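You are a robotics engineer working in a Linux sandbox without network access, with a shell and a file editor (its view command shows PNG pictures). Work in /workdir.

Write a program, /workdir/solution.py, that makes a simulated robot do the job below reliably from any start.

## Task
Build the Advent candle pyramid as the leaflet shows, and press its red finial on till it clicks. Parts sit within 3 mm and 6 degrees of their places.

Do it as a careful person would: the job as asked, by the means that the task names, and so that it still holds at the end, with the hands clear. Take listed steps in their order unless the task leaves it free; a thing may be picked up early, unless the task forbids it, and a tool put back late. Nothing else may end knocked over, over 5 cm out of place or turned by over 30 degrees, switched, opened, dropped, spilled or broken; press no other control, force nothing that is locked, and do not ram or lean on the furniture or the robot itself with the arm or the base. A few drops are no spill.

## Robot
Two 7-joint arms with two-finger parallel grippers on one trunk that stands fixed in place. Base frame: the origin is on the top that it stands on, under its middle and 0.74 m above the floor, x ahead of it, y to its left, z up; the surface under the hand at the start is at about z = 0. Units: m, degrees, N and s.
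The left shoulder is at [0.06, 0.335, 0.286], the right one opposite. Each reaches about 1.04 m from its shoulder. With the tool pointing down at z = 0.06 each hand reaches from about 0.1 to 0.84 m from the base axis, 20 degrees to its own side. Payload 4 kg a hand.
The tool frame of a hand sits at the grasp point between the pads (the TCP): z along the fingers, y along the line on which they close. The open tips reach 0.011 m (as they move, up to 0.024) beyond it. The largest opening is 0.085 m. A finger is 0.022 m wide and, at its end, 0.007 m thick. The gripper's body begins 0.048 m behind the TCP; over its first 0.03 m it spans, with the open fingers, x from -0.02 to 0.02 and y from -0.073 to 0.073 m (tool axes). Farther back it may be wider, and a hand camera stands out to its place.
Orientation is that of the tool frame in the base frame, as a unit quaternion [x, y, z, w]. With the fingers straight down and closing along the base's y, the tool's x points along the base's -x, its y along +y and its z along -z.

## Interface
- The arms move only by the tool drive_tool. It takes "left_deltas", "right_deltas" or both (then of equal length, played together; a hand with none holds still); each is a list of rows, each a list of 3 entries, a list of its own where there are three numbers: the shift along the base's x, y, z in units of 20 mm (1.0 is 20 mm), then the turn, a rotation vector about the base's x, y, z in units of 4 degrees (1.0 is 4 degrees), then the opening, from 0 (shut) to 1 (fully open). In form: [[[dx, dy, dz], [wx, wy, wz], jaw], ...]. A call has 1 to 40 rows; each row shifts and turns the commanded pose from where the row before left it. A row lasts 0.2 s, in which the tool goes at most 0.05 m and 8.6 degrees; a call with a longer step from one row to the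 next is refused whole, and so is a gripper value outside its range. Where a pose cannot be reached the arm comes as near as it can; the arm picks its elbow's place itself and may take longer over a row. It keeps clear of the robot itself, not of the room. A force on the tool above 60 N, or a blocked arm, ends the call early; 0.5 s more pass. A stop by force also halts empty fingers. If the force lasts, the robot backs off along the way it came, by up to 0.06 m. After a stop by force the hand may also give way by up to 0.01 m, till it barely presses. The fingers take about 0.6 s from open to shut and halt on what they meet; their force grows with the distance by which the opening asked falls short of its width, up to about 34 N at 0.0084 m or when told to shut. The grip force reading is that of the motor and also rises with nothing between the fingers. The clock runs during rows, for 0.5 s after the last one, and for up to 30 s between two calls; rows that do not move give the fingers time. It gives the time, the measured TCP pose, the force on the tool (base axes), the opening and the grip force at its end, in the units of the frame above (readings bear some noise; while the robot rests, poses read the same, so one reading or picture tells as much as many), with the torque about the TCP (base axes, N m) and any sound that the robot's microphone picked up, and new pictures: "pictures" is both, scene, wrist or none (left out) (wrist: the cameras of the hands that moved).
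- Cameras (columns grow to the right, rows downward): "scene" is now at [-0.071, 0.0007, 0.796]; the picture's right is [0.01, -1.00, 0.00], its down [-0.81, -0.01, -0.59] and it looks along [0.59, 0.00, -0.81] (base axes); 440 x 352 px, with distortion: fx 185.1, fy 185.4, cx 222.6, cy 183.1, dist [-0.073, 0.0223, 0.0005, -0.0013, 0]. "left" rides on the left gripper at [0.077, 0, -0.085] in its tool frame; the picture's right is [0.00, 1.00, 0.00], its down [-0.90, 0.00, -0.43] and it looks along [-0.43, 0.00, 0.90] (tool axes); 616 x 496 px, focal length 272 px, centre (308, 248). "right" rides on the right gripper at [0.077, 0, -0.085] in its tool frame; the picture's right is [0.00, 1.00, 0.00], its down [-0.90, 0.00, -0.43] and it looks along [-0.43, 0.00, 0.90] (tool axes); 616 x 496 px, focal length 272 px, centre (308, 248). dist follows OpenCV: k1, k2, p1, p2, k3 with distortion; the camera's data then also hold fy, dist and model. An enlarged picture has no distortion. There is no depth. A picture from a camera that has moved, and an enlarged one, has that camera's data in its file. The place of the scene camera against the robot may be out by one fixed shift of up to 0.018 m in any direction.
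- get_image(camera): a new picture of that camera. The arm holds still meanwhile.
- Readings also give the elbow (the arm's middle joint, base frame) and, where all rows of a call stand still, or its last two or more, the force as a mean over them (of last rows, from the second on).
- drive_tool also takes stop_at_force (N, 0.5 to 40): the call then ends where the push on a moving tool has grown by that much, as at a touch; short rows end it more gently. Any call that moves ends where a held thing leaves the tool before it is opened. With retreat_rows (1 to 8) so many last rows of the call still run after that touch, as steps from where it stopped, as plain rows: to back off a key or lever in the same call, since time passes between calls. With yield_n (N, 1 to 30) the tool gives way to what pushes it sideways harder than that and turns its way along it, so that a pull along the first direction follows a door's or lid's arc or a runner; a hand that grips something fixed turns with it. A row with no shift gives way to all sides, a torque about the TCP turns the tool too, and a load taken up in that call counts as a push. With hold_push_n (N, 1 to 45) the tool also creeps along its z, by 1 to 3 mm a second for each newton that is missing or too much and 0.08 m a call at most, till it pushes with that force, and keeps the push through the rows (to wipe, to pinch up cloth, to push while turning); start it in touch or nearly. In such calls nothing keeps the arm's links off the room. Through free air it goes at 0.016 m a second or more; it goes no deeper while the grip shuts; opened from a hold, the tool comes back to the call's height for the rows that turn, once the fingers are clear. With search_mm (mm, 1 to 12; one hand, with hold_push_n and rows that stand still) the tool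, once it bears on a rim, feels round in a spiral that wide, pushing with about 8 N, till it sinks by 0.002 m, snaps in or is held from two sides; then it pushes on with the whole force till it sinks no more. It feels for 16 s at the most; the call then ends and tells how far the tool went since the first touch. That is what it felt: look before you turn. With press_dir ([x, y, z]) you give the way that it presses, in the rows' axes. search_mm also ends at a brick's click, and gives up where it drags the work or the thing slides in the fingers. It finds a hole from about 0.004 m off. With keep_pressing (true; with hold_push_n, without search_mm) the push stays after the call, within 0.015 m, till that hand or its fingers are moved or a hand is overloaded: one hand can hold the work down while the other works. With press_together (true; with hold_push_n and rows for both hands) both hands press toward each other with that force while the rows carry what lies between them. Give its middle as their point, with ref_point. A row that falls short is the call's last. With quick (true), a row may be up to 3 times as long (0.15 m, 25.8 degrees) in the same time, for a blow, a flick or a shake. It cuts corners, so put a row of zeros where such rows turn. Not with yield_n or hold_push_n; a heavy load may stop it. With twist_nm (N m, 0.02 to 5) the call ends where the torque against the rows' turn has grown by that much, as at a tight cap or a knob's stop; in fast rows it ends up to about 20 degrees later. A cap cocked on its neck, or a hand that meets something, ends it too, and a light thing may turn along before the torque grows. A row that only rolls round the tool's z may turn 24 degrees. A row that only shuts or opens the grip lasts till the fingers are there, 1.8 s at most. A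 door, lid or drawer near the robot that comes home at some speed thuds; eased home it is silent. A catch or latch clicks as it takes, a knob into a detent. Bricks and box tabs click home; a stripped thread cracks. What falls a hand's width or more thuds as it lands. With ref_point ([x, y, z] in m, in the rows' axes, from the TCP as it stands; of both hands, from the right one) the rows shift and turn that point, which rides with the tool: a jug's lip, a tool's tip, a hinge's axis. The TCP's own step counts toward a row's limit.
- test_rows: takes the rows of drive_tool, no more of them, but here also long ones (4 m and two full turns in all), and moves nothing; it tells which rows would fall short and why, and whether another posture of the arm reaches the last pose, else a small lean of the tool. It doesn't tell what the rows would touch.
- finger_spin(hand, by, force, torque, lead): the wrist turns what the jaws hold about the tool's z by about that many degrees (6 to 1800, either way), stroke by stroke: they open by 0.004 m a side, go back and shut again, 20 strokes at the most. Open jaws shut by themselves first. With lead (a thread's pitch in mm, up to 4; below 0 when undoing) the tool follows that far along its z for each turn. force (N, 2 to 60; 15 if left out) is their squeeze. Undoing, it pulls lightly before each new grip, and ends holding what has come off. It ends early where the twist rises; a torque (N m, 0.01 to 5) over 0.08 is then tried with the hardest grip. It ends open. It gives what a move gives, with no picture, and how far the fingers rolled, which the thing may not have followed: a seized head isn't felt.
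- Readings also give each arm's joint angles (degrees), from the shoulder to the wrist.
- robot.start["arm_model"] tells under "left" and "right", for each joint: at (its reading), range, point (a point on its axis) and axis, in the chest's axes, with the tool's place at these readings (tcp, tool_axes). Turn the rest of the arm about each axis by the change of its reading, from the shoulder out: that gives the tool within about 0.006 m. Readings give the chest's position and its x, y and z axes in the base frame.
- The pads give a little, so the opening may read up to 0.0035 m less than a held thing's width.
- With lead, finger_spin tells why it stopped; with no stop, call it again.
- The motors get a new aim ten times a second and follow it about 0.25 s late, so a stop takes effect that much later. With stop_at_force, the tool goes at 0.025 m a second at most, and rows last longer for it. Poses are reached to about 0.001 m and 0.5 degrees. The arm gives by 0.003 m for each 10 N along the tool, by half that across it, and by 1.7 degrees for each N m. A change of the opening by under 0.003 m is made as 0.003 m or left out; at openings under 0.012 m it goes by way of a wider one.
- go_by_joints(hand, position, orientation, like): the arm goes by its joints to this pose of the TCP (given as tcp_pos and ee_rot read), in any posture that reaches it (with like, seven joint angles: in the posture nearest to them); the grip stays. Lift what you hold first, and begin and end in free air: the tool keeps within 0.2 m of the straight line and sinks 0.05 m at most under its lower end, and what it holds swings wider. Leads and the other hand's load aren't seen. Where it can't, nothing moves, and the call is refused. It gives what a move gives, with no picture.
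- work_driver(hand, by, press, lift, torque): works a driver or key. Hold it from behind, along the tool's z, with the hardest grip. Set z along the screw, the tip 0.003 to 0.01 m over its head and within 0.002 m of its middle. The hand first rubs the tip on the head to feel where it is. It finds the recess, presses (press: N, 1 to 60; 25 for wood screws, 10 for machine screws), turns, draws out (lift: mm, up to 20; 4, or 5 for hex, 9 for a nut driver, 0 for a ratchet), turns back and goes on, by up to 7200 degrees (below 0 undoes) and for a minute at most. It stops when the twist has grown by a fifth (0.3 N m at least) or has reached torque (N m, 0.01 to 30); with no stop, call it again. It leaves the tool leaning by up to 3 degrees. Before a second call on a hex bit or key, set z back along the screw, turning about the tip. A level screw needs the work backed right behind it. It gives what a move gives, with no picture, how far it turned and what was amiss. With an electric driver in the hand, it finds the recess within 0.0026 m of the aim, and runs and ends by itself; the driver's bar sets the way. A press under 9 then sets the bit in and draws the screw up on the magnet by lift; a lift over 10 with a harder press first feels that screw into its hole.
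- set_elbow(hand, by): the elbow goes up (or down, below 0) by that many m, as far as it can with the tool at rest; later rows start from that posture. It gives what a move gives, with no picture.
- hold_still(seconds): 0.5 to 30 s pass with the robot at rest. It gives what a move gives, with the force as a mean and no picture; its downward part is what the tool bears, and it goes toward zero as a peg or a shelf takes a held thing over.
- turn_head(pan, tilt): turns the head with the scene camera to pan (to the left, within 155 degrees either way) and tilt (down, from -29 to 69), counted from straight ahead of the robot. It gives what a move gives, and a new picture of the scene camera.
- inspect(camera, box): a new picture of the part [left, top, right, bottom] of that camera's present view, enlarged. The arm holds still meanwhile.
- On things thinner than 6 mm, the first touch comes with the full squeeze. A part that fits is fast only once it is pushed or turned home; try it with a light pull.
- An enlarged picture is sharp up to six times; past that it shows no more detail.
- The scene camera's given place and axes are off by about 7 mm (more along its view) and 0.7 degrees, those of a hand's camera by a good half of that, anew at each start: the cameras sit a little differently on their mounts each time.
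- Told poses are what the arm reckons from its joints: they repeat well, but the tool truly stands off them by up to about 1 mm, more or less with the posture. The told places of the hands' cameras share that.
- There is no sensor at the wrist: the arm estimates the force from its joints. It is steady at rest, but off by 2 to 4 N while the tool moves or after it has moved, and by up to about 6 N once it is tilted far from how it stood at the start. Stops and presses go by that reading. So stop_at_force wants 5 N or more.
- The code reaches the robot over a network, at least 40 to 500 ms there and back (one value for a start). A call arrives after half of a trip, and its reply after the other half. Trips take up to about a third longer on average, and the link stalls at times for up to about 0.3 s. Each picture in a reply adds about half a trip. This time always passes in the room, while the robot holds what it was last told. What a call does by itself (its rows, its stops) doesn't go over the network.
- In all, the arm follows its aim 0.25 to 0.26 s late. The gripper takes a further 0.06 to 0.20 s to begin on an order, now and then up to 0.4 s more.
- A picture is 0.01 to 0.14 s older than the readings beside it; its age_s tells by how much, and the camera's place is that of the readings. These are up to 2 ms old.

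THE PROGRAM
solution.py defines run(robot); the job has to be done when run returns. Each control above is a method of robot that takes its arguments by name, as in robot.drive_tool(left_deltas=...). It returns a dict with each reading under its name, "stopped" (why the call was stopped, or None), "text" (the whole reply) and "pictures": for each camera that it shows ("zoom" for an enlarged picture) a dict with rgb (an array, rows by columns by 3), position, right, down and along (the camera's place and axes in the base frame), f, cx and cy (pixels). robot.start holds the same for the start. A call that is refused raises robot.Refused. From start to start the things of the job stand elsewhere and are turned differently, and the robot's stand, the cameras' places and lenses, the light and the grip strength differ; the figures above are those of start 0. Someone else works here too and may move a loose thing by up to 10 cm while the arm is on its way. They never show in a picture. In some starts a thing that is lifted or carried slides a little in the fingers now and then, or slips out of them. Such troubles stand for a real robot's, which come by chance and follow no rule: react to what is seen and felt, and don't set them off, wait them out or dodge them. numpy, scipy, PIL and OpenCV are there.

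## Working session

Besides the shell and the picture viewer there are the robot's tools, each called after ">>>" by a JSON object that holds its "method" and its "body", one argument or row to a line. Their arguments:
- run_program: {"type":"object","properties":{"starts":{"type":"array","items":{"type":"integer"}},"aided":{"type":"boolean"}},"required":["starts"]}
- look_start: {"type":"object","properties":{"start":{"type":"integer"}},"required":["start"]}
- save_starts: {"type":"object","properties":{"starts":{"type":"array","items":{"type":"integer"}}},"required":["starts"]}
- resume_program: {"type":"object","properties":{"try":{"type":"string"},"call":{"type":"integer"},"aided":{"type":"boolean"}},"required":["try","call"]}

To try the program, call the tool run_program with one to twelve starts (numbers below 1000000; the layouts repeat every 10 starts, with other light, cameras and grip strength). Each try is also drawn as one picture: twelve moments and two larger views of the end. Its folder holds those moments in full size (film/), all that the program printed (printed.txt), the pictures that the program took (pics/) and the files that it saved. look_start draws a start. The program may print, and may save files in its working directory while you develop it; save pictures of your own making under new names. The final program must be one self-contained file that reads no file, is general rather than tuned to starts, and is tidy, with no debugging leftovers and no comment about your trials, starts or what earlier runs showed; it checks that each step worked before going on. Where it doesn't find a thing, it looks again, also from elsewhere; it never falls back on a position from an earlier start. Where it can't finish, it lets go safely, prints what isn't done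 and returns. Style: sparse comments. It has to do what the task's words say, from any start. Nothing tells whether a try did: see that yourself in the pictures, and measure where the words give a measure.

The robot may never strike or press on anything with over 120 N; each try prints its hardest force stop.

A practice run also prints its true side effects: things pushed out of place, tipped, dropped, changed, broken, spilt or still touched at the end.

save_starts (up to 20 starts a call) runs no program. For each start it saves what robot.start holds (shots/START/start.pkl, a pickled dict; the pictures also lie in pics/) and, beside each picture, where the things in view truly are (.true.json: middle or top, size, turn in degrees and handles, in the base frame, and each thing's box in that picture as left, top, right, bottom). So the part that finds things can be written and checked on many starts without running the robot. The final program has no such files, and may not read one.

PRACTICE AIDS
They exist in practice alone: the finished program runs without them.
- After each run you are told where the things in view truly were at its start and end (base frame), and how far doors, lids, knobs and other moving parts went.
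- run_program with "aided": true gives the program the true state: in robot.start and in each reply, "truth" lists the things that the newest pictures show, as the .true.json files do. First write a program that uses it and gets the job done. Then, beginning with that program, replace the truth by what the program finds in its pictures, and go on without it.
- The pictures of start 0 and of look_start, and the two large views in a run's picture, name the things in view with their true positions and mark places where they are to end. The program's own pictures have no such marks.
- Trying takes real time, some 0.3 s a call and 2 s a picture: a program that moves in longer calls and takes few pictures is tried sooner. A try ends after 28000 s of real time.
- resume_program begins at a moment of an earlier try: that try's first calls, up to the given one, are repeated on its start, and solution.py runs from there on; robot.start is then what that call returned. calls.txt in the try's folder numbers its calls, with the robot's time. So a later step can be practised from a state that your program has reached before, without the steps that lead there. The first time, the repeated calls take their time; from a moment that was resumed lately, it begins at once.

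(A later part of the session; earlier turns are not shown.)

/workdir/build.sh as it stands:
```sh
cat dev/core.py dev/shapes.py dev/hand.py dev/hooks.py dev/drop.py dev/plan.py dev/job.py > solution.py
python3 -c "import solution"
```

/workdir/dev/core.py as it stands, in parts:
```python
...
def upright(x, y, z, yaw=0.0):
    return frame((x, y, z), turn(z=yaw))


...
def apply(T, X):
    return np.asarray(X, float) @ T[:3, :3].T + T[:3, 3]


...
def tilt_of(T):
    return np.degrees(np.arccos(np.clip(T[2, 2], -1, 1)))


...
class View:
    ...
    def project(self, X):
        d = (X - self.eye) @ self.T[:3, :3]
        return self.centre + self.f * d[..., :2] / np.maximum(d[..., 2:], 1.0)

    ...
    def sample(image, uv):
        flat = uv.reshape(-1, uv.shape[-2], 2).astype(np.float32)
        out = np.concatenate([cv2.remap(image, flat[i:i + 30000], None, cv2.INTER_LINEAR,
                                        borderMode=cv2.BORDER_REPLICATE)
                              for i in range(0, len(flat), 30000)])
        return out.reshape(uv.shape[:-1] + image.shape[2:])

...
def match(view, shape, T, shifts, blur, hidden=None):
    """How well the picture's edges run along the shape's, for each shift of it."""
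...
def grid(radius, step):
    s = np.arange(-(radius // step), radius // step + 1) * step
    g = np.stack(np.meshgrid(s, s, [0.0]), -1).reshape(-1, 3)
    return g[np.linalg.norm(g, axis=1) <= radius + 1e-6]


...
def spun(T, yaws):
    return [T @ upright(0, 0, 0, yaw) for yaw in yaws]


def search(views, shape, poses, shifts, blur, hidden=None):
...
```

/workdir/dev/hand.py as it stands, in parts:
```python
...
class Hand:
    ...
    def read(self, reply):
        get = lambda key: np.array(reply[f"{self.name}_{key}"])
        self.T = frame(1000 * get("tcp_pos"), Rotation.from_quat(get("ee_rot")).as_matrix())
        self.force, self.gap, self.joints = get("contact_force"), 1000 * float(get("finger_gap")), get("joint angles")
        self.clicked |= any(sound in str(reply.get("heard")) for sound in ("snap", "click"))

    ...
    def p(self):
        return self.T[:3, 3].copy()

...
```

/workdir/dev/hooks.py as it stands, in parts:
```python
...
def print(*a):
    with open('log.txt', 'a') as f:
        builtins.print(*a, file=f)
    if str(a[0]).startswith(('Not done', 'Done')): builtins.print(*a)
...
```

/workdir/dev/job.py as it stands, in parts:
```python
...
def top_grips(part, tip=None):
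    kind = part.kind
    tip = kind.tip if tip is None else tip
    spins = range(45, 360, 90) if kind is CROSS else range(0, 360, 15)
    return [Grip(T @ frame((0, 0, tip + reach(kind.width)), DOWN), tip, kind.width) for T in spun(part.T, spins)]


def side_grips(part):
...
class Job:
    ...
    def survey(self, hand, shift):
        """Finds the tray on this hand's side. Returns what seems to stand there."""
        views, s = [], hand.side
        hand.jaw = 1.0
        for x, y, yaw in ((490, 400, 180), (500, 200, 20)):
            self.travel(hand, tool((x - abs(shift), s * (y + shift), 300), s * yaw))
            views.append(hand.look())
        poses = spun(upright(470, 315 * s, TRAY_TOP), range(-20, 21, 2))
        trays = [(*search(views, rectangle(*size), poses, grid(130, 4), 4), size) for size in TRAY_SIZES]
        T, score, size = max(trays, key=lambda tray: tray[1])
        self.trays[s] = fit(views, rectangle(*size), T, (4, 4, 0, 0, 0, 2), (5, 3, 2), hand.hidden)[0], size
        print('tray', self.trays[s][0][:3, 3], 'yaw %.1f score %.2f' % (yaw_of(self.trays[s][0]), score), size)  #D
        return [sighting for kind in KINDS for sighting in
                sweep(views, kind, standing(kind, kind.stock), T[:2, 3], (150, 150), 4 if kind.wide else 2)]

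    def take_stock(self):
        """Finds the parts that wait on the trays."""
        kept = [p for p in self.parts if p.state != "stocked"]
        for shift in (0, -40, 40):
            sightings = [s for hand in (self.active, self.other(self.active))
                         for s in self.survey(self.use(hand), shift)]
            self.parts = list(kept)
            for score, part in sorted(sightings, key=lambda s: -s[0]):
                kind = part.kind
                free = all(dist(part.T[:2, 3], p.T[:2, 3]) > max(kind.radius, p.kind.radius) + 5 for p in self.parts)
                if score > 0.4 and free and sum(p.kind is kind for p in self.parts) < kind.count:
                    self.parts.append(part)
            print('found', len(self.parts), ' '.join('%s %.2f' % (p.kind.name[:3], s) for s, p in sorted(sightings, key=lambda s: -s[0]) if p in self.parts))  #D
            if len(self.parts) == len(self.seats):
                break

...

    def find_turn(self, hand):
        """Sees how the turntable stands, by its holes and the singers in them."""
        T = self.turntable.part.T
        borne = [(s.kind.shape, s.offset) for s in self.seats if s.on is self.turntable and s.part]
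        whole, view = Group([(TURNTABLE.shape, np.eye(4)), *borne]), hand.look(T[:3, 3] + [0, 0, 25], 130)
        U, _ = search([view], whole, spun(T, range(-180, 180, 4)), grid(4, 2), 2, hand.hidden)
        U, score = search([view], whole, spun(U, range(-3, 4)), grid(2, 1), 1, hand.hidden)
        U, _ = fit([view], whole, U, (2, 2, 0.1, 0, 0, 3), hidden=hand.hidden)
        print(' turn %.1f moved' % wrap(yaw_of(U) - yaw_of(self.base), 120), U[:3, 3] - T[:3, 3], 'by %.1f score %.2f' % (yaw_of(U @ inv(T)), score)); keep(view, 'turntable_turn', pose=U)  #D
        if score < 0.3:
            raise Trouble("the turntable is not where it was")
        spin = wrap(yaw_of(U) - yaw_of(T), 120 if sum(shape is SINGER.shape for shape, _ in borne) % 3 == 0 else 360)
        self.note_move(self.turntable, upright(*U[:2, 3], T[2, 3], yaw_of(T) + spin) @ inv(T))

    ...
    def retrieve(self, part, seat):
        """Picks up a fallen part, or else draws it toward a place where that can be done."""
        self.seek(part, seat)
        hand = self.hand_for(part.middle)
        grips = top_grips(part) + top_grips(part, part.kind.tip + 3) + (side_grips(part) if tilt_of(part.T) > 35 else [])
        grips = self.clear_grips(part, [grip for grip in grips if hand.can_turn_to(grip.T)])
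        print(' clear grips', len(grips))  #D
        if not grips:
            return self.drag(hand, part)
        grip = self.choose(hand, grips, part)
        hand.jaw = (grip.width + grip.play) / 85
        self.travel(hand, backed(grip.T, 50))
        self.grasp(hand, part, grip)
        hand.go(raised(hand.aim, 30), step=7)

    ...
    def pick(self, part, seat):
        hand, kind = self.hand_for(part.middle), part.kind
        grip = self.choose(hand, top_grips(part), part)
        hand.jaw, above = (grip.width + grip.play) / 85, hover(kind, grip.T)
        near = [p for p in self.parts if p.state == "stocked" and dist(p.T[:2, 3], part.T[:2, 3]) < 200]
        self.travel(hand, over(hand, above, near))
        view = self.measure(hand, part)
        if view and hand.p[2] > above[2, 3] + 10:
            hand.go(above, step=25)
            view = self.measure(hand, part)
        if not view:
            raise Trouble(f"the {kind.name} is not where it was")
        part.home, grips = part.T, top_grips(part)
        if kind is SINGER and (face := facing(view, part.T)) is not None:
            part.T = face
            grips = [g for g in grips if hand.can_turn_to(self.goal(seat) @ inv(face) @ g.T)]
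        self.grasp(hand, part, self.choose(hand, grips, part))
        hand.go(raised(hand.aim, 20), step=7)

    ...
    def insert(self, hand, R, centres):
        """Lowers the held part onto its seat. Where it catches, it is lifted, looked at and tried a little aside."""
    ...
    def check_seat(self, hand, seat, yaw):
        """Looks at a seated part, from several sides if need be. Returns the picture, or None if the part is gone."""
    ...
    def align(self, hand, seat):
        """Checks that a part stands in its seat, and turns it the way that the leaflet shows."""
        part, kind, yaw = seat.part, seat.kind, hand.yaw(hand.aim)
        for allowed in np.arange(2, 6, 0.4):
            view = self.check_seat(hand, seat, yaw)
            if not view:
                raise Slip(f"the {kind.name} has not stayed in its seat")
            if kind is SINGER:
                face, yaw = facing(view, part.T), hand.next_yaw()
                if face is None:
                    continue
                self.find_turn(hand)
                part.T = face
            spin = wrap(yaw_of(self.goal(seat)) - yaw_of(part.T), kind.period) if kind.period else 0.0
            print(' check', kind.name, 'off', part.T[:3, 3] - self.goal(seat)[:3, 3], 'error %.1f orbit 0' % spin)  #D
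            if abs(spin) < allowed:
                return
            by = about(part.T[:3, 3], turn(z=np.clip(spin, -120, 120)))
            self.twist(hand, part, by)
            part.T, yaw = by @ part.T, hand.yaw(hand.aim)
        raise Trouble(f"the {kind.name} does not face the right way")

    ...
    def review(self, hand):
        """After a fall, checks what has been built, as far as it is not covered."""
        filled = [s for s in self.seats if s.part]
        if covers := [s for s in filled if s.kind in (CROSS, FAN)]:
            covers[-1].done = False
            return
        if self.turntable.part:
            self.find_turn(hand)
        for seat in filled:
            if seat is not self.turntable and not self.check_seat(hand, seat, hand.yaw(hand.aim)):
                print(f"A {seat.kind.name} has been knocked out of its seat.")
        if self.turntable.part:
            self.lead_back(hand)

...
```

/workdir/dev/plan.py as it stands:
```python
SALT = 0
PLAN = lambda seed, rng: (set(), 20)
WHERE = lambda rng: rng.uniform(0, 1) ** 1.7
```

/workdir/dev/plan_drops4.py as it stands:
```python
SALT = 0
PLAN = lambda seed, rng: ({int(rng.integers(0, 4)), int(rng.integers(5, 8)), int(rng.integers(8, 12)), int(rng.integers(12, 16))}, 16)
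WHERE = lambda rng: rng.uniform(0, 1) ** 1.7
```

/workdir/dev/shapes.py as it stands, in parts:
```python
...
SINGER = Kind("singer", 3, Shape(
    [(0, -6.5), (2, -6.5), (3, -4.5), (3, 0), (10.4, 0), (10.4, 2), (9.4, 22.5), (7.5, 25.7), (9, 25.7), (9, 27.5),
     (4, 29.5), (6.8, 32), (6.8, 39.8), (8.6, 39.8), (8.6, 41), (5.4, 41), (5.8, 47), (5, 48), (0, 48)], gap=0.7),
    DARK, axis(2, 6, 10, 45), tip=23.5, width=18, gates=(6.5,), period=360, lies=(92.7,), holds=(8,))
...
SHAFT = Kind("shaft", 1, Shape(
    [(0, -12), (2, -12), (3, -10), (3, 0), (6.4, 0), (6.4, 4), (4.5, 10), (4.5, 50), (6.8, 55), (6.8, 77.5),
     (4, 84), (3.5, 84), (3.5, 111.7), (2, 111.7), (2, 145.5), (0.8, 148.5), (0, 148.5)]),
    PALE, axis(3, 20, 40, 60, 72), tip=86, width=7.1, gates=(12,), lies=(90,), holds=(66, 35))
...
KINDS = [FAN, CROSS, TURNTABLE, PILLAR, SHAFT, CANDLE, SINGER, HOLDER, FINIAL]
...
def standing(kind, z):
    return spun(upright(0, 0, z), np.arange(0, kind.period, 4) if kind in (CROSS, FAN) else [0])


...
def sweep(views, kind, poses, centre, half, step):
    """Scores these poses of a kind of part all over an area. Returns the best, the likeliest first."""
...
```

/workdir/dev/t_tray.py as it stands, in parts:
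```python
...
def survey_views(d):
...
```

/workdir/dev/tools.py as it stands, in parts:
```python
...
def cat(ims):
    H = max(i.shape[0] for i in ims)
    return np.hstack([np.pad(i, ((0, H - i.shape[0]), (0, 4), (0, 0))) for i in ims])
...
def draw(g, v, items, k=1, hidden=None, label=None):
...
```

```bash
cd /workdir && cat > dev/t_survey.py <<'EOF'
import sys; sys.path.insert(0,'/workdir/dev')
from t_tray import *
def stock(d):
    V=survey_views(d); out=[]
    trays=[np.array(re.findall(r'\[([^\]]+)\]',l)[0].split(),float) for l in open(d+'/log.txt') if l.startswith('tray')]
    for h in V:
        c=[t for t in trays if (t[1]>0)==(h=='left')][0]
        out+=[s for kind in KINDS for s in sweep(V[h],kind,standing(kind,kind.stock),c[:2],(150,150),4 if kind.wide else 2)]
    return V,out
if __name__=='__main__':
    V,out=stock(sys.argv[1])
    for k in (SINGER,SHAFT):
        print(k.name,[(round(s,2),p.T[:2,3].round()) for s,p in out if p.kind is k][:10])
    ims=[draw(g,v,[(p.kind.shape,p.T) for s,p in out if s>.35 and p.kind in (SINGER,SHAFT)],k=1) for v in V['right']]
    cv2.imwrite('v/a.png',cat(ims))
    T=upright(603,-407,16)
    for v in V['right']:
        print(search([v],SINGER.shape,[T],grid(6,1),2), v.sample(v.lab,v.project(apply(T,SINGER.spots))[None]))
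EOF
python3 dev/t_survey.py runs/025_start203
```

```text
singer [(0.28, array([576., 323.])), (0.28, array([356., 199.])), (0.28, array([576., 321.])), (0.27, array([462., 257.])), (0.27, array([382., 357.])), (0.23, array([578., 403.])), (0.22, array([532., 335.])), (0.2, array([424., 277.])), (0.19, array([532., 193.])), (0.19, array([344., 343.]))]
shaft [(0.43, array([578., 401.])), (0.22, array([594., 425.])), (0.22, array([410., 195.])), (0.22, array([390., 337.])), (0.21, array([474., 365.])), (0.21, array([424., 261.])), (0.21, array([406., 317.])), (0.19, array([406., 353.])), (0.18, array([538., 325.])), (0.18, array([364., 195.]))]
(array([[   1.,    0.,    0.,  608.],
       [   0.,    1.,    0., -406.],
       [   0.,    0.,    1.,   16.],
       [   0.,    0.,    0.,    1.]]), 0.6759683764030776) [[[35.61  1.54  5.33]
  [23.42  1.56  4.85]
  [19.02  1.54  4.26]
  [20.55  1.76  3.76]]]
(array([[   1.,    0.,    0.,  609.],
       [   0.,    1.,    0., -407.],
       [   0.,    0.,    1.,   16.],
       [   0.,    0.,    0.,    1.]]), 0.15255030617999055) [[[18.94  2.39  5.54]
  [16.51  2.16  5.85]
  [16.67  1.91  5.98]
  [16.25  1.95  5.29]]]
```

View /workdir/v/a.png

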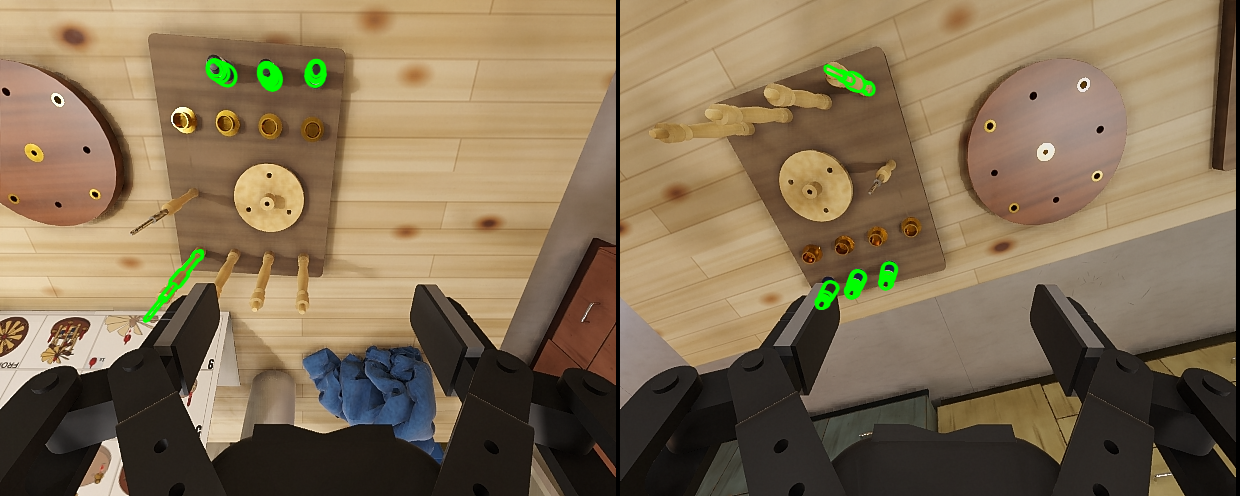

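```bash
cd /workdir && python3 - <<'EOF'
s=open('dev/job.py').read()
def rep(a,b):
    global s
    assert s.count(a)==1,(a,s.count(a))
    s=s.replace(a,b)
rep("((490, 400, 180), (500, 200, 20))","((465, 390, 180), (540, 220, 20))")
rep("if score > 0.4 and free","if score > 0.34 and free")
rep("def find_turn(self, hand):","def find_turn(self, hand, most=48):")
rep("spun(T, range(-180, 180, 4)), grid(4, 2)","spun(T, range(-most, most, 4)), grid(4, 2)")
rep("""            view = self.check_seat(hand, seat, yaw)
            if not view:""","""            if kind is SINGER:
                self.find_turn(hand)
            view = self.check_seat(hand, seat, yaw)
            if not view:""")
rep("""                self.find_turn(hand)
                part.T = face""","""                part.T = face""")
rep("""        if self.turntable.part:
            self.find_turn(hand)
        for seat""","""        if self.turntable.part:
            self.find_turn(hand, 180)
        for seat""")
rep("""        grips = top_grips(part) + top_grips(part, part.kind.tip + 3) + (side_grips(part) if tilt_of(part.T) > 35 else [])
""","""        grips = top_grips(part) + top_grips(part, part.kind.tip + 3)
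        if tilt_of(part.T) > 35:
            grips += side_grips(part)
""")
open('dev/job.py','w').write(s)
EOF
cp dev/plan_drops4.py dev/plan.py; sh build.sh
cat > dev/story.py <<'EOF'
import sys, glob, re
# one compact line per recovery
for d in sorted(glob.glob('/workdir/runs/%03d_start%s'%(int(sys.argv[1]), sys.argv[2] if len(sys.argv)>2 else '*'))):
    print('==',d.split('/')[-1]); cur=[]; on=False
    def flush():
        global cur
        if cur: print(' '.join(cur)[:int(sys.argv[3]) if len(sys.argv)>3 else 420])
        cur=[]
    for l in open(d+'/log.txt'):
        l=re.sub(r'\s+',' ',l.strip()); l=re.sub(r'(\d\d)\.\d*',r'\1',l).replace('[ ','[').replace(' ]',']')
        if l.startswith('DROP'): flush(); cur=[re.sub(r'row \d+ ','',l)]; on=True; continue
        if l.startswith(('Not done','A ')): flush(); print(l[:200]); continue
        if l.startswith('Trouble'):
            on=True
            if cur and cur[0].startswith('DROP') and len(cur)==1: continue
            cur.append('!'+l[9:70]); flush(); continue
        if l.startswith(('SLID','SWUNG')) and not on: print(l); continue
        if not on: continue
        if re.match(r'\w+ call',l): cur.append('@'+l.split()[0][:3]+l.split()[-1])
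        elif l.startswith('examine'):
            m=re.search(r'(\[.*?\]) tilt (\S+).*low (\S+) \[(.*)\]',l); v=[float(x) for x in m[4].split()]; s=max(a*b for a,b in zip(v[::2],v[1::2]))
            cur.append('X%.2f'%s if s<0.15 else 'ex%s t%s low%s %.2f'%(m[1],m[2],m[3],s))
        elif l.startswith('seek'): cur.append('S')
        elif l.startswith('clear grips'): cur.append('grips%s'%l.split()[2])
        elif l.startswith('closed'): cur.append('closed(%s,%s)'%(l.split()[4],l.split()[6]))
        elif l.startswith('insert'): cur.append('i')
        elif l.startswith(('SLID','SWUNG')): cur.append(l)
        elif l.startswith('drag'): cur.append('drag')
        elif l.startswith('lay down'): cur.append('lay')
        elif l.startswith('lead back'): cur.append('lead'+l.split()[2])
        elif l.startswith('found'): cur.append('stock'+l.split()[1])
        elif l.startswith('offered'): cur.append('offer'+re.search(r'score (\S+)',l)[1])
        elif l.startswith('test') and 'short' in l: cur.append('t-')
        elif l.startswith('check'): cur.append('OK'); flush(); on=False
        elif l.startswith('[') and 'left the tool' not in l and 'as was asked' not in l and 'test_rows' not in l and 'go_by' not in l: cur.append(l[:80])
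    flush()
EOF
```

```text
(no output)
```

>>> {"method": "run_program", "body": {
  "starts": [0,3,4,6,7,8]
}}

```text
start 0: the program ran to its end; ended at 1759 s after 453 calls; force stops 0; side effects: pyramid singer on the floor; picture: runs/026_start0/film.png
truly, at the start (base frame, m): pyramid base middle [0.544, -0.033, 0.01], turned 76.0 degrees; pyramid turntable middle [0.45, -0.333, 0.026], turned 89.0 degrees; carol singer middle [0.594, -0.389, 0.037], turned 89.0 degrees; carol singer middle [0.595, -0.337, 0.037], turned 89.0 degrees; carol singer middle [0.597, -0.285, 0.037], turned 89.0 degrees; turned pillar middle [0.359, -0.383, 0.076], turned 89.0 degrees; brass candle holder middle [0.539, -0.388, 0.02], turned 89.0 degrees; turned pillar middle [0.36, -0.331, 0.076], turned 89.0 degrees; brass candle holder middle [0.54, -0.336, 0.02], turned 89.0 degrees; turned pillar middle [0.362, -0.279, 0.076], turned 89.0 degrees; brass candle holder middle [0.542, -0.284, 0.02], turned 89.0 degrees; turned pillar middle [0.363, -0.227, 0.076], turned 89.0 degrees; brass candle holder middle [0.543, -0.232, 0.02], turned 89.0 degrees; pyramid shaft middle [0.453, -0.229, 0.085], turned 89.0 degrees; red pyramid candle middle [0.35, 0.21, 0.038], turned 90.0 degrees; red pyramid candle middle [0.405, 0.21, 0.038], turned 90.0 degrees
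truly, at the end (base frame, m): pyramid base middle [0.544, -0.033, 0.01], turned 76.0 degrees; pyramid turntable middle [0.544, -0.033, 0.03], turned 76.0 degrees; carol singer middle [0.586, -0.38, 0.037], turned 79.0 degrees; carol singer middle [0.575, -0.04, 0.052], turned 76.0 degrees; turned pillar middle [0.355, -0.336, 0.076], turned 79.0 degrees; brass candle holder middle [0.475, -0.075, 0.024], turned 119.0 degrees; turned pillar middle [0.365, -0.285, 0.076], turned 79.0 degrees; turned pillar middle [0.37, -0.243, 0.076], turned 80.0 degrees; brass candle holder middle [0.502, 0.036, 0.024], turned 90.0 degrees; turned pillar middle [0.4, -0.173, 0.076], turned 89.0 degrees; pyramid shaft middle [0.473, -0.2, 0.085], turned 79.0 degrees; red pyramid candle middle [0.35, 0.21, 0.038], turned 90.0 degrees; red pyramid candle middle [0.405, 0.21, 0.038], turned 90.0 degrees; red pyramid candle middle [0.535, 0.415, 0.038], turned 90.0 degrees; red pyramid candle middle [0.59, 0.415, 0.038], turned 90.0 degrees; pyramid cross piece middle [0.536, 0.268, 0.031], turned 90.0 degrees
Not done, as the fallen singer is nowhere to be seen. Still to be set: singer, singer, candle, candle, candle, candle, pillar, pillar, pillar, pillar, shaft, cross, fan, finial

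start 3: the program ran to its end; ended at 1014 s after 404 calls; force stops 0; side effects: none; picture: runs/026_start3/film.png
truly, at the start (base frame, m): pyramid base middle [0.519, -0.049, 0.01], turned 93.0 degrees; pyramid turntable middle [0.461, -0.346, 0.026], turned 86.0 degrees; carol singer middle [0.603, -0.407, 0.037], turned 86.0 degrees; carol singer middle [0.606, -0.355, 0.037], turned 86.0 degrees; carol singer middle [0.609, -0.303, 0.037], turned 86.0 degrees; turned pillar middle [0.368, -0.392, 0.076], turned 86.0 degrees; brass candle holder middle [0.548, -0.403, 0.02], turned 86.0 degrees; turned pillar middle [0.372, -0.34, 0.076], turned 86.0 degrees; brass candle holder middle [0.551, -0.351, 0.02], turned 86.0 degrees; turned pillar middle [0.375, -0.288, 0.076], turned 86.0 degrees; brass candle holder middle [0.554, -0.299, 0.02], turned 86.0 degrees; turned pillar middle [0.378, -0.236, 0.076], turned 86.0 degrees; brass candle holder middle [0.558, -0.248, 0.02], turned 86.0 degrees; pyramid shaft middle [0.468, -0.242, 0.085], turned 86.0 degrees; red pyramid candle middle [0.35, 0.2, 0.038], turned 91.0 degrees; red pyramid candle middle [0.405, 0.201, 0.038], turned 91.0 degrees
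truly, at the end (base frame, m): pyramid base middle [0.519, -0.049, 0.01], turned 93.0 degrees; pyramid turntable middle [0.461, -0.346, 0.026], turned 86.0 degrees; carol singer middle [0.603, -0.407, 0.037], turned 86.0 degrees; carol singer middle [0.606, -0.355, 0.037], turned 86.0 degrees; carol singer middle [0.609, -0.303, 0.037], turned 86.0 degrees; turned pillar middle [0.368, -0.392, 0.076], turned 86.0 degrees; brass candle holder middle [0.498, -0.187, 0.012], turned 89.0 degrees; turned pillar middle [0.371, -0.34, 0.076], turned 86.0 degrees; brass candle holder middle [0.579, -0.102, 0.024], turned 90.0 degrees; turned pillar middle [0.375, -0.288, 0.076], turned 86.0 degrees; brass candle holder middle [0.459, 0.004, 0.024], turned 90.0 degrees; turned pillar middle [0.378, -0.236, 0.076], turned 86.0 degrees; brass candle holder middle [0.572, 0.011, 0.024], turned 136.0 degrees; pyramid shaft middle [0.468, -0.242, 0.085], turned 86.0 degrees; red pyramid candle middle [0.35, 0.2, 0.038], turned 91.0 degrees; red pyramid candle middle [0.405, 0.201, 0.038], turned 91.0 degrees
Not done, as too many troubles. Still to be set: holder, turntable, singer, singer, singer, candle, candle, candle, candle, pillar, pillar, pillar, pillar, shaft, cross, fan, finial

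start 4: the program ran to its end; ended at 1216 s after 639 calls; force stops 0; side effects: none; picture: runs/026_start4/film.png
truly, at the start (base frame, m): pyramid base middle [0.506, -0.035, 0.01], turned 75.0 degrees; pyramid turntable middle [0.457, -0.336, 0.026], turned 92.0 degrees; carol singer middle [0.604, -0.383, 0.037], turned 92.0 degrees; carol singer middle [0.602, -0.331, 0.037], turned 92.0 degrees; carol singer middle [0.6, -0.279, 0.037], turned 92.0 degrees; turned pillar middle [0.369, -0.391, 0.076], turned 92.0 degrees; brass candle holder middle [0.549, -0.385, 0.02], turned 92.0 degrees; turned pillar middle [0.367, -0.339, 0.076], turned 92.0 degrees; brass candle holder middle [0.547, -0.333, 0.02], turned 92.0 degrees; turned pillar middle [0.365, -0.287, 0.076], turned 92.0 degrees; brass candle holder middle [0.545, -0.281, 0.02], turned 92.0 degrees; turned pillar middle [0.364, -0.235, 0.076], turned 92.0 degrees; brass candle holder middle [0.544, -0.229, 0.02], turned 92.0 degrees; pyramid shaft middle [0.454, -0.232, 0.085], turned 92.0 degrees; red pyramid candle middle [0.351, 0.197, 0.038], turned 93.0 degrees; red pyramid candle middle [0.406, 0.2, 0.038], turned 93.0 degrees
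truly, at the end (base frame, m): pyramid base middle [0.506, -0.035, 0.01], turned 75.0 degrees; pyramid turntable middle [0.506, -0.035, 0.03], turned 77.0 degrees; carol singer middle [0.484, -0.059, 0.052], turned -41.0 degrees; carol singer middle [0.496, -0.005, 0.052], turned -162.0 degrees; carol singer middle [0.537, -0.042, 0.052], turned 77.0 degrees; turned pillar middle [0.489, -0.101, 0.08], turned 92.0 degrees; brass candle holder middle [0.437, -0.076, 0.024], turned 92.0 degrees; turned pillar middle [0.44, -0.018, 0.08], turned 30.0 degrees; turned pillar middle [0.572, -0.052, 0.08], turned 137.0 degrees; brass candle holder middle [0.466, 0.034, 0.024], turned 47.0 degrees; turned pillar middle [0.523, 0.031, 0.08], turned 137.0 degrees; brass candle holder middle [0.575, 0.006, 0.024], turned 137.0 degrees; pyramid shaft middle [0.454, -0.232, 0.085], turned 92.0 degrees; red pyramid candle middle [0.437, -0.075, 0.058], turned 94.0 degrees; red pyramid candle middle [0.466, 0.034, 0.058], turned 94.0 degrees; red pyramid candle middle [0.575, 0.006, 0.058], turned 64.0 degrees
Done: the pyramid stands and its finial has clicked.

start 6: the program ran to its end; ended at 1144 s after 619 calls; force stops 0; side effects: none; picture: runs/026_start6/film.png
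truly, at the start (base frame, m): pyramid base middle [0.534, -0.034, 0.01], turned 79.0 degrees; pyramid turntable middle [0.474, -0.33, 0.026], turned 89.0 degrees; carol singer middle [0.619, -0.383, 0.037], turned 89.0 degrees; carol singer middle [0.619, -0.331, 0.037], turned 89.0 degrees; carol singer middle [0.62, -0.279, 0.037], turned 89.0 degrees; turned pillar middle [0.384, -0.381, 0.076], turned 89.0 degrees; brass candle holder middle [0.564, -0.383, 0.02], turned 89.0 degrees; turned pillar middle [0.384, -0.329, 0.076], turned 89.0 degrees; brass candle holder middle [0.564, -0.331, 0.02], turned 89.0 degrees; turned pillar middle [0.385, -0.277, 0.076], turned 89.0 degrees; brass candle holder middle [0.565, -0.279, 0.02], turned 89.0 degrees; turned pillar middle [0.385, -0.225, 0.076], turned 89.0 degrees; brass candle holder middle [0.565, -0.227, 0.02], turned 89.0 degrees; pyramid shaft middle [0.475, -0.226, 0.085], turned 89.0 degrees; red pyramid candle middle [0.35, 0.21, 0.038], turned 90.0 degrees; red pyramid candle middle [0.405, 0.21, 0.038], turned 90.0 degrees
truly, at the end (base frame, m): pyramid base middle [0.534, -0.034, 0.01], turned 79.0 degrees; pyramid turntable middle [0.535, -0.035, 0.03], turned 81.0 degrees; carol singer middle [0.514, -0.059, 0.052], turned -40.0 degrees; carol singer middle [0.524, -0.005, 0.052], turned -162.0 degrees; carol singer middle [0.566, -0.039, 0.052], turned 81.0 degrees; turned pillar middle [0.522, -0.101, 0.08], turned 94.0 degrees; brass candle holder middle [0.468, -0.079, 0.024], turned 95.0 degrees; turned pillar middle [0.467, -0.021, 0.08], turned 50.0 degrees; brass candle holder middle [0.58, -0.1, 0.024], turned 94.0 degrees; turned pillar middle [0.601, -0.047, 0.08], turned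 140.0 degrees; brass candle holder middle [0.49, 0.032, 0.024], turned 112.0 degrees; turned pillar middle [0.547, 0.033, 0.08], turned 49.0 degrees; brass candle holder middle [0.601, 0.011, 0.024], turned 138.0 degrees; pyramid shaft middle [0.475, -0.226, 0.085], turned 89.0 degrees; red pyramid candle middle [0.58, -0.1, 0.058], turned 95.0 degrees; red pyramid candle middle [0.468, -0.078, 0.058], turned 95.0 degrees
Done: the pyramid stands and its finial has clicked.

start 7: the program ran to its end; ended at 2295 s after 835 calls; force stops 0; side effects: none; picture: runs/026_start7/film.png
truly, at the start (base frame, m): pyramid base middle [0.496, -0.018, 0.01], turned 99.0 degrees; pyramid turntable middle [0.454, -0.345, 0.026], turned 88.0 degrees; carol singer middle [0.597, -0.401, 0.037], turned 88.0 degrees; carol singer middle [0.599, -0.349, 0.037], turned 88.0 degrees; carol singer middle [0.601, -0.297, 0.037], turned 88.0 degrees; turned pillar middle [0.362, -0.394, 0.076], turned 88.0 degrees; brass candle holder middle [0.542, -0.399, 0.02], turned 88.0 degrees; turned pillar middle [0.364, -0.342, 0.076], turned 88.0 degrees; brass candle holder middle [0.544, -0.347, 0.02], turned 88.0 degrees; turned pillar middle [0.366, -0.29, 0.076], turned 88.0 degrees; brass candle holder middle [0.546, -0.295, 0.02], turned 88.0 degrees; turned pillar middle [0.368, -0.238, 0.076], turned 88.0 degrees; brass candle holder middle [0.547, -0.243, 0.02], turned 88.0 degrees; pyramid shaft middle [0.457, -0.241, 0.085], turned 88.0 degrees; red pyramid candle middle [0.35, 0.21, 0.038], turned 90.0 degrees; red pyramid candle middle [0.405, 0.21, 0.038], turned 90.0 degrees
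truly, at the end (base frame, m): pyramid base middle [0.496, -0.018, 0.01], turned 100.0 degrees; pyramid turntable middle [0.495, -0.018, 0.03], turned 98.0 degrees; carol singer middle [0.439, -0.016, 0.037], turned 70.0 degrees; carol singer middle [0.476, 0.007, 0.052], turned -141.0 degrees; carol singer middle [0.527, -0.014, 0.052], turned 92.0 degrees; turned pillar middle [0.53, -0.095, 0.031], turned 11.0 degrees; brass candle holder middle [0.449, -0.083, 0.024], turned -19.0 degrees; turned pillar middle [0.429, -0.03, 0.08], turned 36.0 degrees; brass candle holder middle [0.561, -0.064, 0.024], turned 82.0 degrees; turned pillar middle [0.563, -0.007, 0.08], turned 37.0 degrees; brass candle holder middle [0.43, 0.028, 0.024], turned 127.0 degrees; turned pillar middle [0.485, 0.049, 0.08], turned 36.0 degrees; brass candle holder middle [0.542, 0.047, 0.024], turned 127.0 degrees; pyramid shaft middle [0.457, -0.241, 0.085], turned 88.0 degrees; red pyramid candle middle [0.561, -0.065, 0.058], turned 84.0 degrees; red pyramid candle middle [0.449, -0.083, 0.058], turned 83.0 degrees
Not done, as too many troubles. Still to be set: singer, pillar, shaft, cross, fan, finial

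start 8: the program ran to its end; ended at 1890 s after 429 calls; force stops 0; side effects: none; picture: runs/026_start8/film.png
truly, at the start (base frame, m): pyramid base middle [0.496, -0.029, 0.01], turned 65.0 degrees; pyramid turntable middle [0.453, -0.343, 0.026], turned 83.0 degrees; carol singer middle [0.591, -0.412, 0.037], turned 83.0 degrees; carol singer middle [0.597, -0.36, 0.037], turned 83.0 degrees; carol singer middle [0.603, -0.308, 0.037], turned 83.0 degrees; turned pillar middle [0.358, -0.384, 0.076], turned 83.0 degrees; brass candle holder middle [0.537, -0.405, 0.02], turned 83.0 degrees; turned pillar middle [0.364, -0.333, 0.076], turned 83.0 degrees; brass candle holder middle [0.543, -0.354, 0.02], turned 83.0 degrees; turned pillar middle [0.37, -0.281, 0.076], turned 83.0 degrees; brass candle holder middle [0.549, -0.302, 0.02], turned 83.0 degrees; turned pillar middle [0.376, -0.229, 0.076], turned 83.0 degrees; brass candle holder middle [0.555, -0.25, 0.02], turned 83.0 degrees; pyramid shaft middle [0.465, -0.24, 0.085], turned 83.0 degrees; red pyramid candle middle [0.35, 0.21, 0.038], turned 90.0 degrees; red pyramid candle middle [0.405, 0.21, 0.038], turned 90.0 degrees
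truly, at the end (base frame, m): pyramid base middle [0.496, -0.029, 0.01], turned 65.0 degrees; pyramid turntable middle [0.453, -0.343, 0.026], turned 83.0 degrees; carol singer middle [0.591, -0.412, 0.037], turned 83.0 degrees; carol singer middle [0.597, -0.36, 0.037], turned 83.0 degrees; carol singer middle [0.603, -0.308, 0.037], turned 83.0 degrees; turned pillar middle [0.358, -0.384, 0.076], turned 83.0 degrees; brass candle holder middle [0.537, -0.405, 0.02], turned 83.0 degrees; turned pillar middle [0.364, -0.333, 0.076], turned 83.0 degrees; brass candle holder middle [0.384, -0.067, 0.014], turned -180.0 degrees; turned pillar middle [0.37, -0.281, 0.076], turned 83.0 degrees; brass candle holder middle [0.469, 0.047, 0.024], turned 134.0 degrees; turned pillar middle [0.376, -0.229, 0.076], turned 83.0 degrees; brass candle holder middle [0.572, -0.002, 0.024], turned 147.0 degrees; pyramid shaft middle [0.465, -0.24, 0.085], turned 83.0 degrees; red pyramid candle middle [0.35, 0.21, 0.038], turned 90.0 degrees; red pyramid candle middle [0.405, 0.21, 0.038], turned 90.0 degrees
Not done, as the fallen holder is nowhere to be seen. Still to be set: holder, holder, turntable, singer, singer, singer, candle, candle, candle, candle, pillar, pillar, pillar, pillar, shaft, cross, fan, finial
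```

```bash
cd /workdir; python3 dev/story.py 26 | cut -c1-420 | head -90
```

```text
== 026_start0
DROP holder [529 -339 75] @hol131 S ex[538 -380 36] t0.7 low16 0.36 grips38 closed(1,20) i OK
SLID
DROP singer [586 -289 96] [214 drive_tool] heard: thud @sin228 S X0.04 X0.03 X0.04 S X0.04 X0.14 X0.03 S X0.06 X0.03 ex[575 -40 56] t0.5 low26 0.34 X0.04 S X0.04 X0.05 X0.02 X0.03 S X0.10 X0.03 X0.03 S X0.11 X0.10 X0.11 X0.08 X0.10 S X0.06 X0.03 X0.03 X0.04 S X0.08 X0.07 X0.11 X0.08
Not done, as the fallen singer is nowhere to be seen. Still to be set: singer, singer, candle, candle, candle, candle, pillar, pillar, pillar, pillar, shaft, cross, fan, finial
== 026_start3
DROP holder [487 -188 187] @hol145 S ex[501 -186 16] t48 low0.7 0.33 grips4 t- t- t- t- !the right hand has no way to the holder
@hol163 ex[501 -186 16] t48 low0.7 0.32 grips4 t- t- t- t- !the right hand has no way to the holder
@hol177 ex[501 -186 16] t48 low0.8 0.32 grips4 t- t- t- t- !the right hand has no way to the holder
@hol191 ex[501 -186 15] t48 low0.0 0.38 grips3 t- t- t- !the right hand has no way to the holder
@hol204 ex[501 -186 15] t47 low0.0 0.38 grips3 t- t- t- !the right hand has no way to the holder
@hol217 ex[501 -186 15] t48 low0.1 0.35 grips3 t- t- t- !the right hand has no way to the holder
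@hol230 ex[501 -186 17] t48 low1.5 0.32 grips4 t- t- t- t- !the right hand has no way to the holder
@hol244 ex[501 -186 15] t48 low0.2 0.38 grips4 t- t- t- t- !the right hand has no way to the holder
@hol258 ex[501 -186 15] t47 low0.2 0.31 grips4 t- t- t- t- !the right hand has no way to the holder
@hol272 ex[501 -186 16] t48 low0.7 0.36 grips4 t- t- t- t- !the right hand has no way to the holder
@hol286 ex[501 -186 15] t48 low-0.0 0.39 grips3 t- t- t- !the right hand has no way to the holder
@hol299 ex[501 -186 16] t48 low0.3 0.36 grips3 t- t- t- !the right hand has no way to the holder
@hol312 ex[501 -186 15] t48 low0.2 0.40 grips3 t- t- t- !the right hand has no way to the holder
@hol325 ex[502 -186 16] t47 low0.3 0.34 grips4 t- t- t- t- !the right hand has no way to the holder
@hol339 ex[501 -186 15] t47 low-0.6 0.34 grips3 t- t- t- !the right hand has no way to the holder
@hol352 ex[501 -186 15] t48 low0.1 0.41 grips3 t- t- t- !the right hand has no way to the holder
@hol365 ex[501 -186 15] t47 low-0.2 0.37 grips3 t- t- t- !the right hand has no way to the holder
@hol378 ex[501 -186 15] t47 low-0.1 0.40 grips3 t- t- t- !the right hand has no way to the holder
@hol391 ex[501 -186 15] t47 low0.0 0.38 grips4 t- t- t- t- !the right hand has no way to the holder
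Not done, as too many troubles. Still to be set: holder, turntable, singer, singer, singer, candle, candle, candle, candle, pillar, pillar, pillar, pillar, shaft, cross, fan, finial
== 026_start4
DROP holder [545 -103 98] @hol107 S ex[547 -110 40] t0.7 low19 0.42 grips40 closed(1,20) i OK
DROP singer [594 -360 92] @sin261 S ex[594 -343 25] t93 low16 0.40 grips88 closed(0,20) offer0.66 closed(47,18) i OK
DROP candle [576 199 133] @can425 S ex[577 229 43] t179 low6.3 0.57 grips206 closed(0,14) offer0.75 closed(90,13) i OK
DROP pillar [388 -246 202] @pil567 S ex[412 -170 15] t99 low-1.3 0.54 grips44 closed(0,15) offer0.60 closed(49,15) i OK
== 026_start6
DROP holder [541 -183 126] @hol83 S ex[550 -216 36] t0.5 low16 0.42 grips26 closed(1,20) i OK
DROP singer [591 -237 105] @sin226 S ex[604 -235 24] t93 low15 0.36 grips72 closed(0,19) offer0.65 closed(46,17) i OK
DROP candle [490 32 168] @can387 S ex[482 -4.83 34] t110 low19 0.70 grips50 closed(0,14) offer0.79 closed(55,14) i OK
DROP pillar [501 -151 238] @pil517 S ex[523 -135 27] t90 low19 0.59 grips40 closed(0,15) offer0.46 closed(45,15) i OK
== 026_start7
DROP holder [468 -151 137] @hol133 S ex[461 -189 15] t48 low-0.4 0.34 grips1 closed(40,28) lay ex[343 99 12] t106 low0.6 0.31 grips49 closed(0,8.0) offer0.60 closed(52,20) i OK
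DROP singer [582 -305 95] @sin279 S ex[578 -283 25] t93 low15 0.32 grips77 closed(0,20) offer0.66 closed(46,17) i OK
SLID
DROP candle [509 324 114] lead-3.2 closed(0,17) @can456 S ex[510 323 43] t179 low6.2 0.61 grips38 closed(0,14) i OK
DROP pillar [494 -108 290]
A singer has been knocked out of its seat.
@sin642 S ex[449 -26 38] t93 low29 0.30 grips0 drag ex[456 -20 41] t93 low31 0.28 grips0 drag ex[473 5.18 55] t0.4 low24 0.47 grips0 drag ex[436 -14 35] t112 low20 0.32 grips0 !the right hand has no way to the singer
@sin686 ex[435 -15 34] t112 low20 0.29 grips0 !the right hand has no way to the singer
@sin696 ex[436 -15 35] t112 low21 0.28 grips0 !the right hand has no way to the singer
@sin706 ex[435 -15 35] t112 low21 0.27 grips0 !the right hand has no way to the singer
@sin716 ex[436 -15 35] t112 low21 0.27 grips0 !the right hand has no way to the singer
@sin726 ex[436 -15 35] t114 low20 0.22 grips0 !the right hand has no way to the singer
@sin736 ex[435 -15 35] t112 low21 0.26 grips0 !the right hand has no way to the singer
@sin746 ex[436 -15 35] t112 low20 0.28 grips0 !the right hand has no way to the singer
@sin756 ex[436 -15 35] t112 low21 0.29 grips0 !the right hand has no way to the singer
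@sin766 ex[435 -15 35] t112 low21 0.29 grips0 !the right hand has no way to the singer
@sin776 ex[436 -15 36] t112 low21 0.29 grips0 !the right hand has no way to the singer
@sin786 ex[436 -15 35] t112 low20 0.29 grips0 !the right hand has no way to the singer
@sin796 ex[436 -15 35] t112 low21 0.30 grips0 !the right hand has no way to the singer
@sin806 ex[436 -15 34] t112 low20 0.29 grips0 !the right hand has no way to the singer
@sin816 ex[436 -15 35] t112 low21 0.28 grips0 !the right hand has no way to the singer
@sin826 ex[436 -15 34] t112 low20 0.25 grips0 !the right hand has no way to the singer
Not done, as too many troubles. Still to be set: singer, pillar, shaft, cross, fan, finial
== 026_start8
!the right camera's views of the base do not agree
stock20 @hol61 closed(0,20) i OK
DROP holder [536 -284 101] @hol125 S X0.11 ex[546 -304 30] t51 low14 0.35 grips12 closed(0,27) lay X0.02 S X0.10 X0.07 X0.11 X0.04 X0.10 X0.09 S X0.07 X0.06 X0.09 X0.10 X0.07 S X0.03 X0.04 X0.05 X0.05 S X0.08 X0.06 X0.06 X0.06 X0.05 S X0.04 X0.05 X0.05 X0.03 X0.03 S X0.13 X0.12 X0.10 S X0.06 X0.06 X0.06 X0.06 S X0.12 X0.12 X0.03 X0.11 X0.03
Not done, as the fallen holder is nowhere to be seen. Still to be set: holder, holder, turntable, singer, singer, singer, candle, candle, candle, candle, pillar, pillar, pillar, pillar, shaft, cross, 
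```

View /workdir/runs/026_start0/film.png

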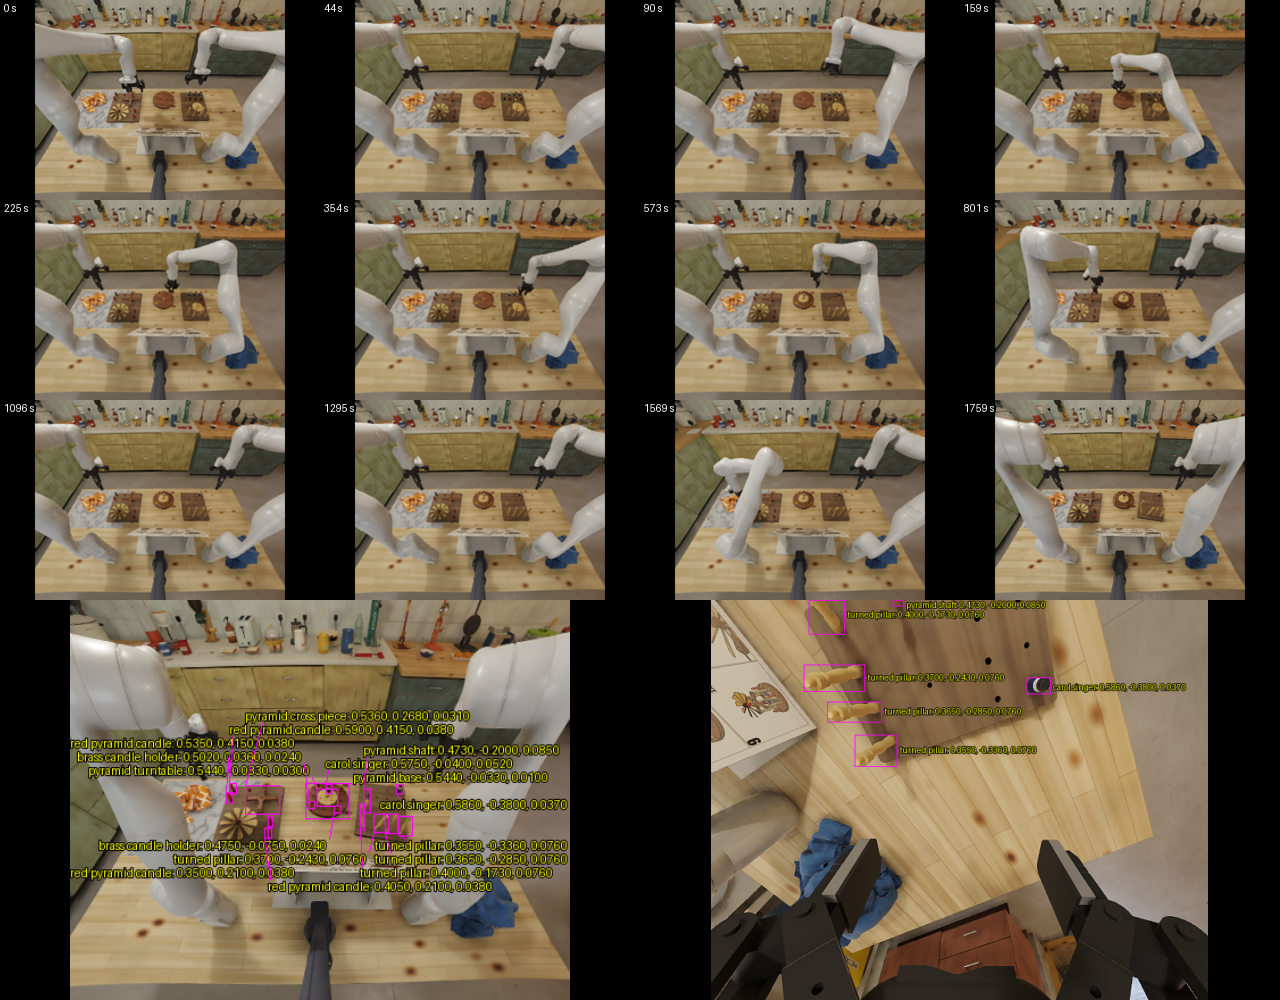

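```bash
cd /workdir && grep -n -A22 "^DROP singer" runs/026_start0/log.txt | cut -c1-220; grep -E "^(cal|base)" runs/026_start8/log.txt | head -8 | cut -c1-200; grep -B3 -A3 SLID runs/026_start0/log.txt runs/026_start7/log.txt | cut -c1-230
```

```text
104:DROP singer row 1 [ 586.1 -289.4   96.3]
105-   [213 drive_tool] the held thing left the tool
106-Trouble: the singer slipped out of the fingers
107-   [214 drive_tool] heard: thud
108-base right [544.2  -31.22  20.  ] yaw -14.3 score 0.72
109- turn 0.4 moved [ 0.13 -0.19 -0.03] by -0.0 score 0.76
110- measure holder [611.99   8.11  19.95] moved [-0.75 -0.19 -0.05] yaw 45.4 score 0.65 share 0.72
111- measure holder [501.93  35.42  19.95] moved [-0.87 -1.01 -0.05] yaw 0.4 score 0.63 share 0.75
112- measure holder [ 584.44 -101.58   19.96] moved [-0.55 -0.63 -0.04] yaw 0.4 score 0.64 share 0.69
113- measure holder [474.9  -73.81  19.97] moved [-0.08  0.19 -0.03] yaw 30.4 score 0.69 share 0.72
114- measure singer [573.88 -40.61  30.99] moved [-0.94 -0.69 -0.  ] yaw -14.7 score 0.77 share 0.71
115-singer call 228
116- seek [ 560.   -289.95] 21s 592,-393,27:0.35 642,-137,4:0.19 641,-141,21:0.13 596,-111,22:0.10 589,-417,0:0.10 591,-391,11:0.07 613,-107,20:0.05
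117- examine singer [ 642.43 -124.29  -13.81] tilt 21.1 axis [ 0.05 -0.36  0.93] low -42.8 [0.04 1.   0.03 1.   0.01 1.   0.02 1.   0.02 1.   0.02 1.  ]
118- examine singer [ 643.58 -126.73   -5.4 ] tilt 158.8 axis [-0.12  0.34 -0.93] low -29.5 [0.02 1.   0.03 1.   0.01 1.   0.02 1.   0.02 1.   0.02 1.  ]
119- examine singer [ 588.1  -389.72   -4.14] tilt 22.6 axis [0.36 0.13 0.92] low -32.8 [0.02 1.   0.04 1.   0.02 1.   0.02 1.   0.02 1.   0.02 1.  ]
120- seek [ 560.   -289.95] 122s 563,-143,130:0.21 582,-111,50:0.20 374,-275,55:0.15 587,-378,70:0.11 573,-135,143:0.09 620,-152,62:0.09 585,-121,47:0.07 622,-129,32:0.07
121- examine singer [ 582.08 -142.57  129.03] tilt 156.1 axis [-0.05  0.4  -0.91] low 105.2 [0.01 1.   0.04 1.   0.03 1.   0.03 1.   0.02 1.   0.02 1.  ]
122- examine singer [583.2  -99.24  26.66] tilt 12.1 axis [ 0.13 -0.17  0.98] low -3.4 [0.01 1.   0.01 1.   0.04 1.   0.14 1.   0.04 1.   0.04 1.  ]
123- examine singer [ 585.58 -117.71   44.61] tilt 132.6 axis [-0.62 -0.4  -0.68] low 24.7 [0.   1.   0.01 1.   0.03 1.  ]
124- seek (540, 0) 30s 538,176,54:0.19 641,-120,7:0.16 569,-59,11:0.15 569,-58,16:0.14 639,-115,24:0.12 643,-134,-4:0.11 537,175,40:0.10 632,-116,0:0.09
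125- examine singer [532.47 200.79  20.95] tilt 10.4 axis [ 0.06 -0.17  0.98] low -9.3 [0.02 1.   0.02 1.   0.06 1.   0.02 1.   0.04 1.   0.04 1.  ]
126- examine singer [ 642.12 -126.32  -11.45] tilt 176.5 axis [-0.05  0.03 -1.  ] low -35.7 [0.02 1.   0.03 1.   0.03 1.   0.02 1.   0.01 1.   0.02 1.  ]
base left [497.5 -25.5  20. ] yaw -26.0 score 0.82
cal left 51 [  1.5    0.84  -0.13  -0.06   0.39  -0.29 495.86 -28.61 -25.42] 0.229
base right [495.86 -32.61  20.  ] yaw -25.4 score 0.67
cal right 14 [ -4.03   0.22   7.74   0.02  -0.07  -0.14 494.76 -28.06 -25.14] 0.152
base right [496.26 -33.56  20.  ] yaw -25.1 score 0.70
cal right 20 [ -3.57   0.62   7.88   0.13  -0.2   -0.01 494.84 -28.12 -25.31] 0.17
base right [494.84 -28.12  20.  ] yaw -25.3 score 0.77
runs/026_start0/log.txt- closed yaw -180 lean 0 gap 17.9 [ 0.  -0.1  1.6] off [ 0.08 -0.22  0.64]
runs/026_start0/log.txt- chose z 24 play 13 drawback 0 room 30.0
runs/026_start0/log.txt- seat yaw -193 [574.66 -41.15  31.  ] moved [ 0.47 -0.92 -0.  ] score 0.88 share 0.97
runs/026_start0/log.txt:SLID
runs/026_start0/log.txt- grip [ 0.02  0.68 48.3 ] moved [-0.   -0.16 -1.8 ] [-0.09  0.   -0.  ] score 0.54 share 0.62 gap 17.9 | slid [ 0.51 -0.    0.46] [ 0.  3. -0.] 0.54 vs 0.54 share 0
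runs/026_start0/log.txt- insert gate 6.5 [ 0.04 -0.22  9.81] -> [1.04 0.09 0.91] [-0.3 -0.7  7.2] False
runs/026_start0/log.txt- turn 0.4 moved [ 0.13 -1.05  0.  ] by 1.1 score 0.68
--
runs/026_start7/log.txt- chose z 24 play 13 drawback 0 room 27.5
runs/026_start7/log.txt- seat yaw -287 [485.54 -49.59  31.  ] moved [ 0.48 -0.4  -0.  ] score 0.87 share 0.97
runs/026_start7/log.txt- seat yaw -287 [485.3  -49.53  30.99] moved [-0.24  0.06 -0.  ] score 0.89 share 0.98
runs/026_start7/log.txt:SLID
runs/026_start7/log.txt- grip [-0.34 -0.47 48.  ] moved [-0.   -0.04 -1.53] [0.02 0.   0.  ] score 0.54 share 0.67 gap 17.9 | slid [-0.5  0.   0.5] [-0.  1. -0.] 0.54 vs 0.54 share 0
runs/026_start7/log.txt- insert gate 6.5 [-0.32  0.09  9.14] -> [ 0.28 -0.21  0.94] [-1.4 -0.7  3.7] False
runs/026_start7/log.txt- turn 2.9 moved [ 0.7   0.45 -0.01] by -0.0 score 0.70
```

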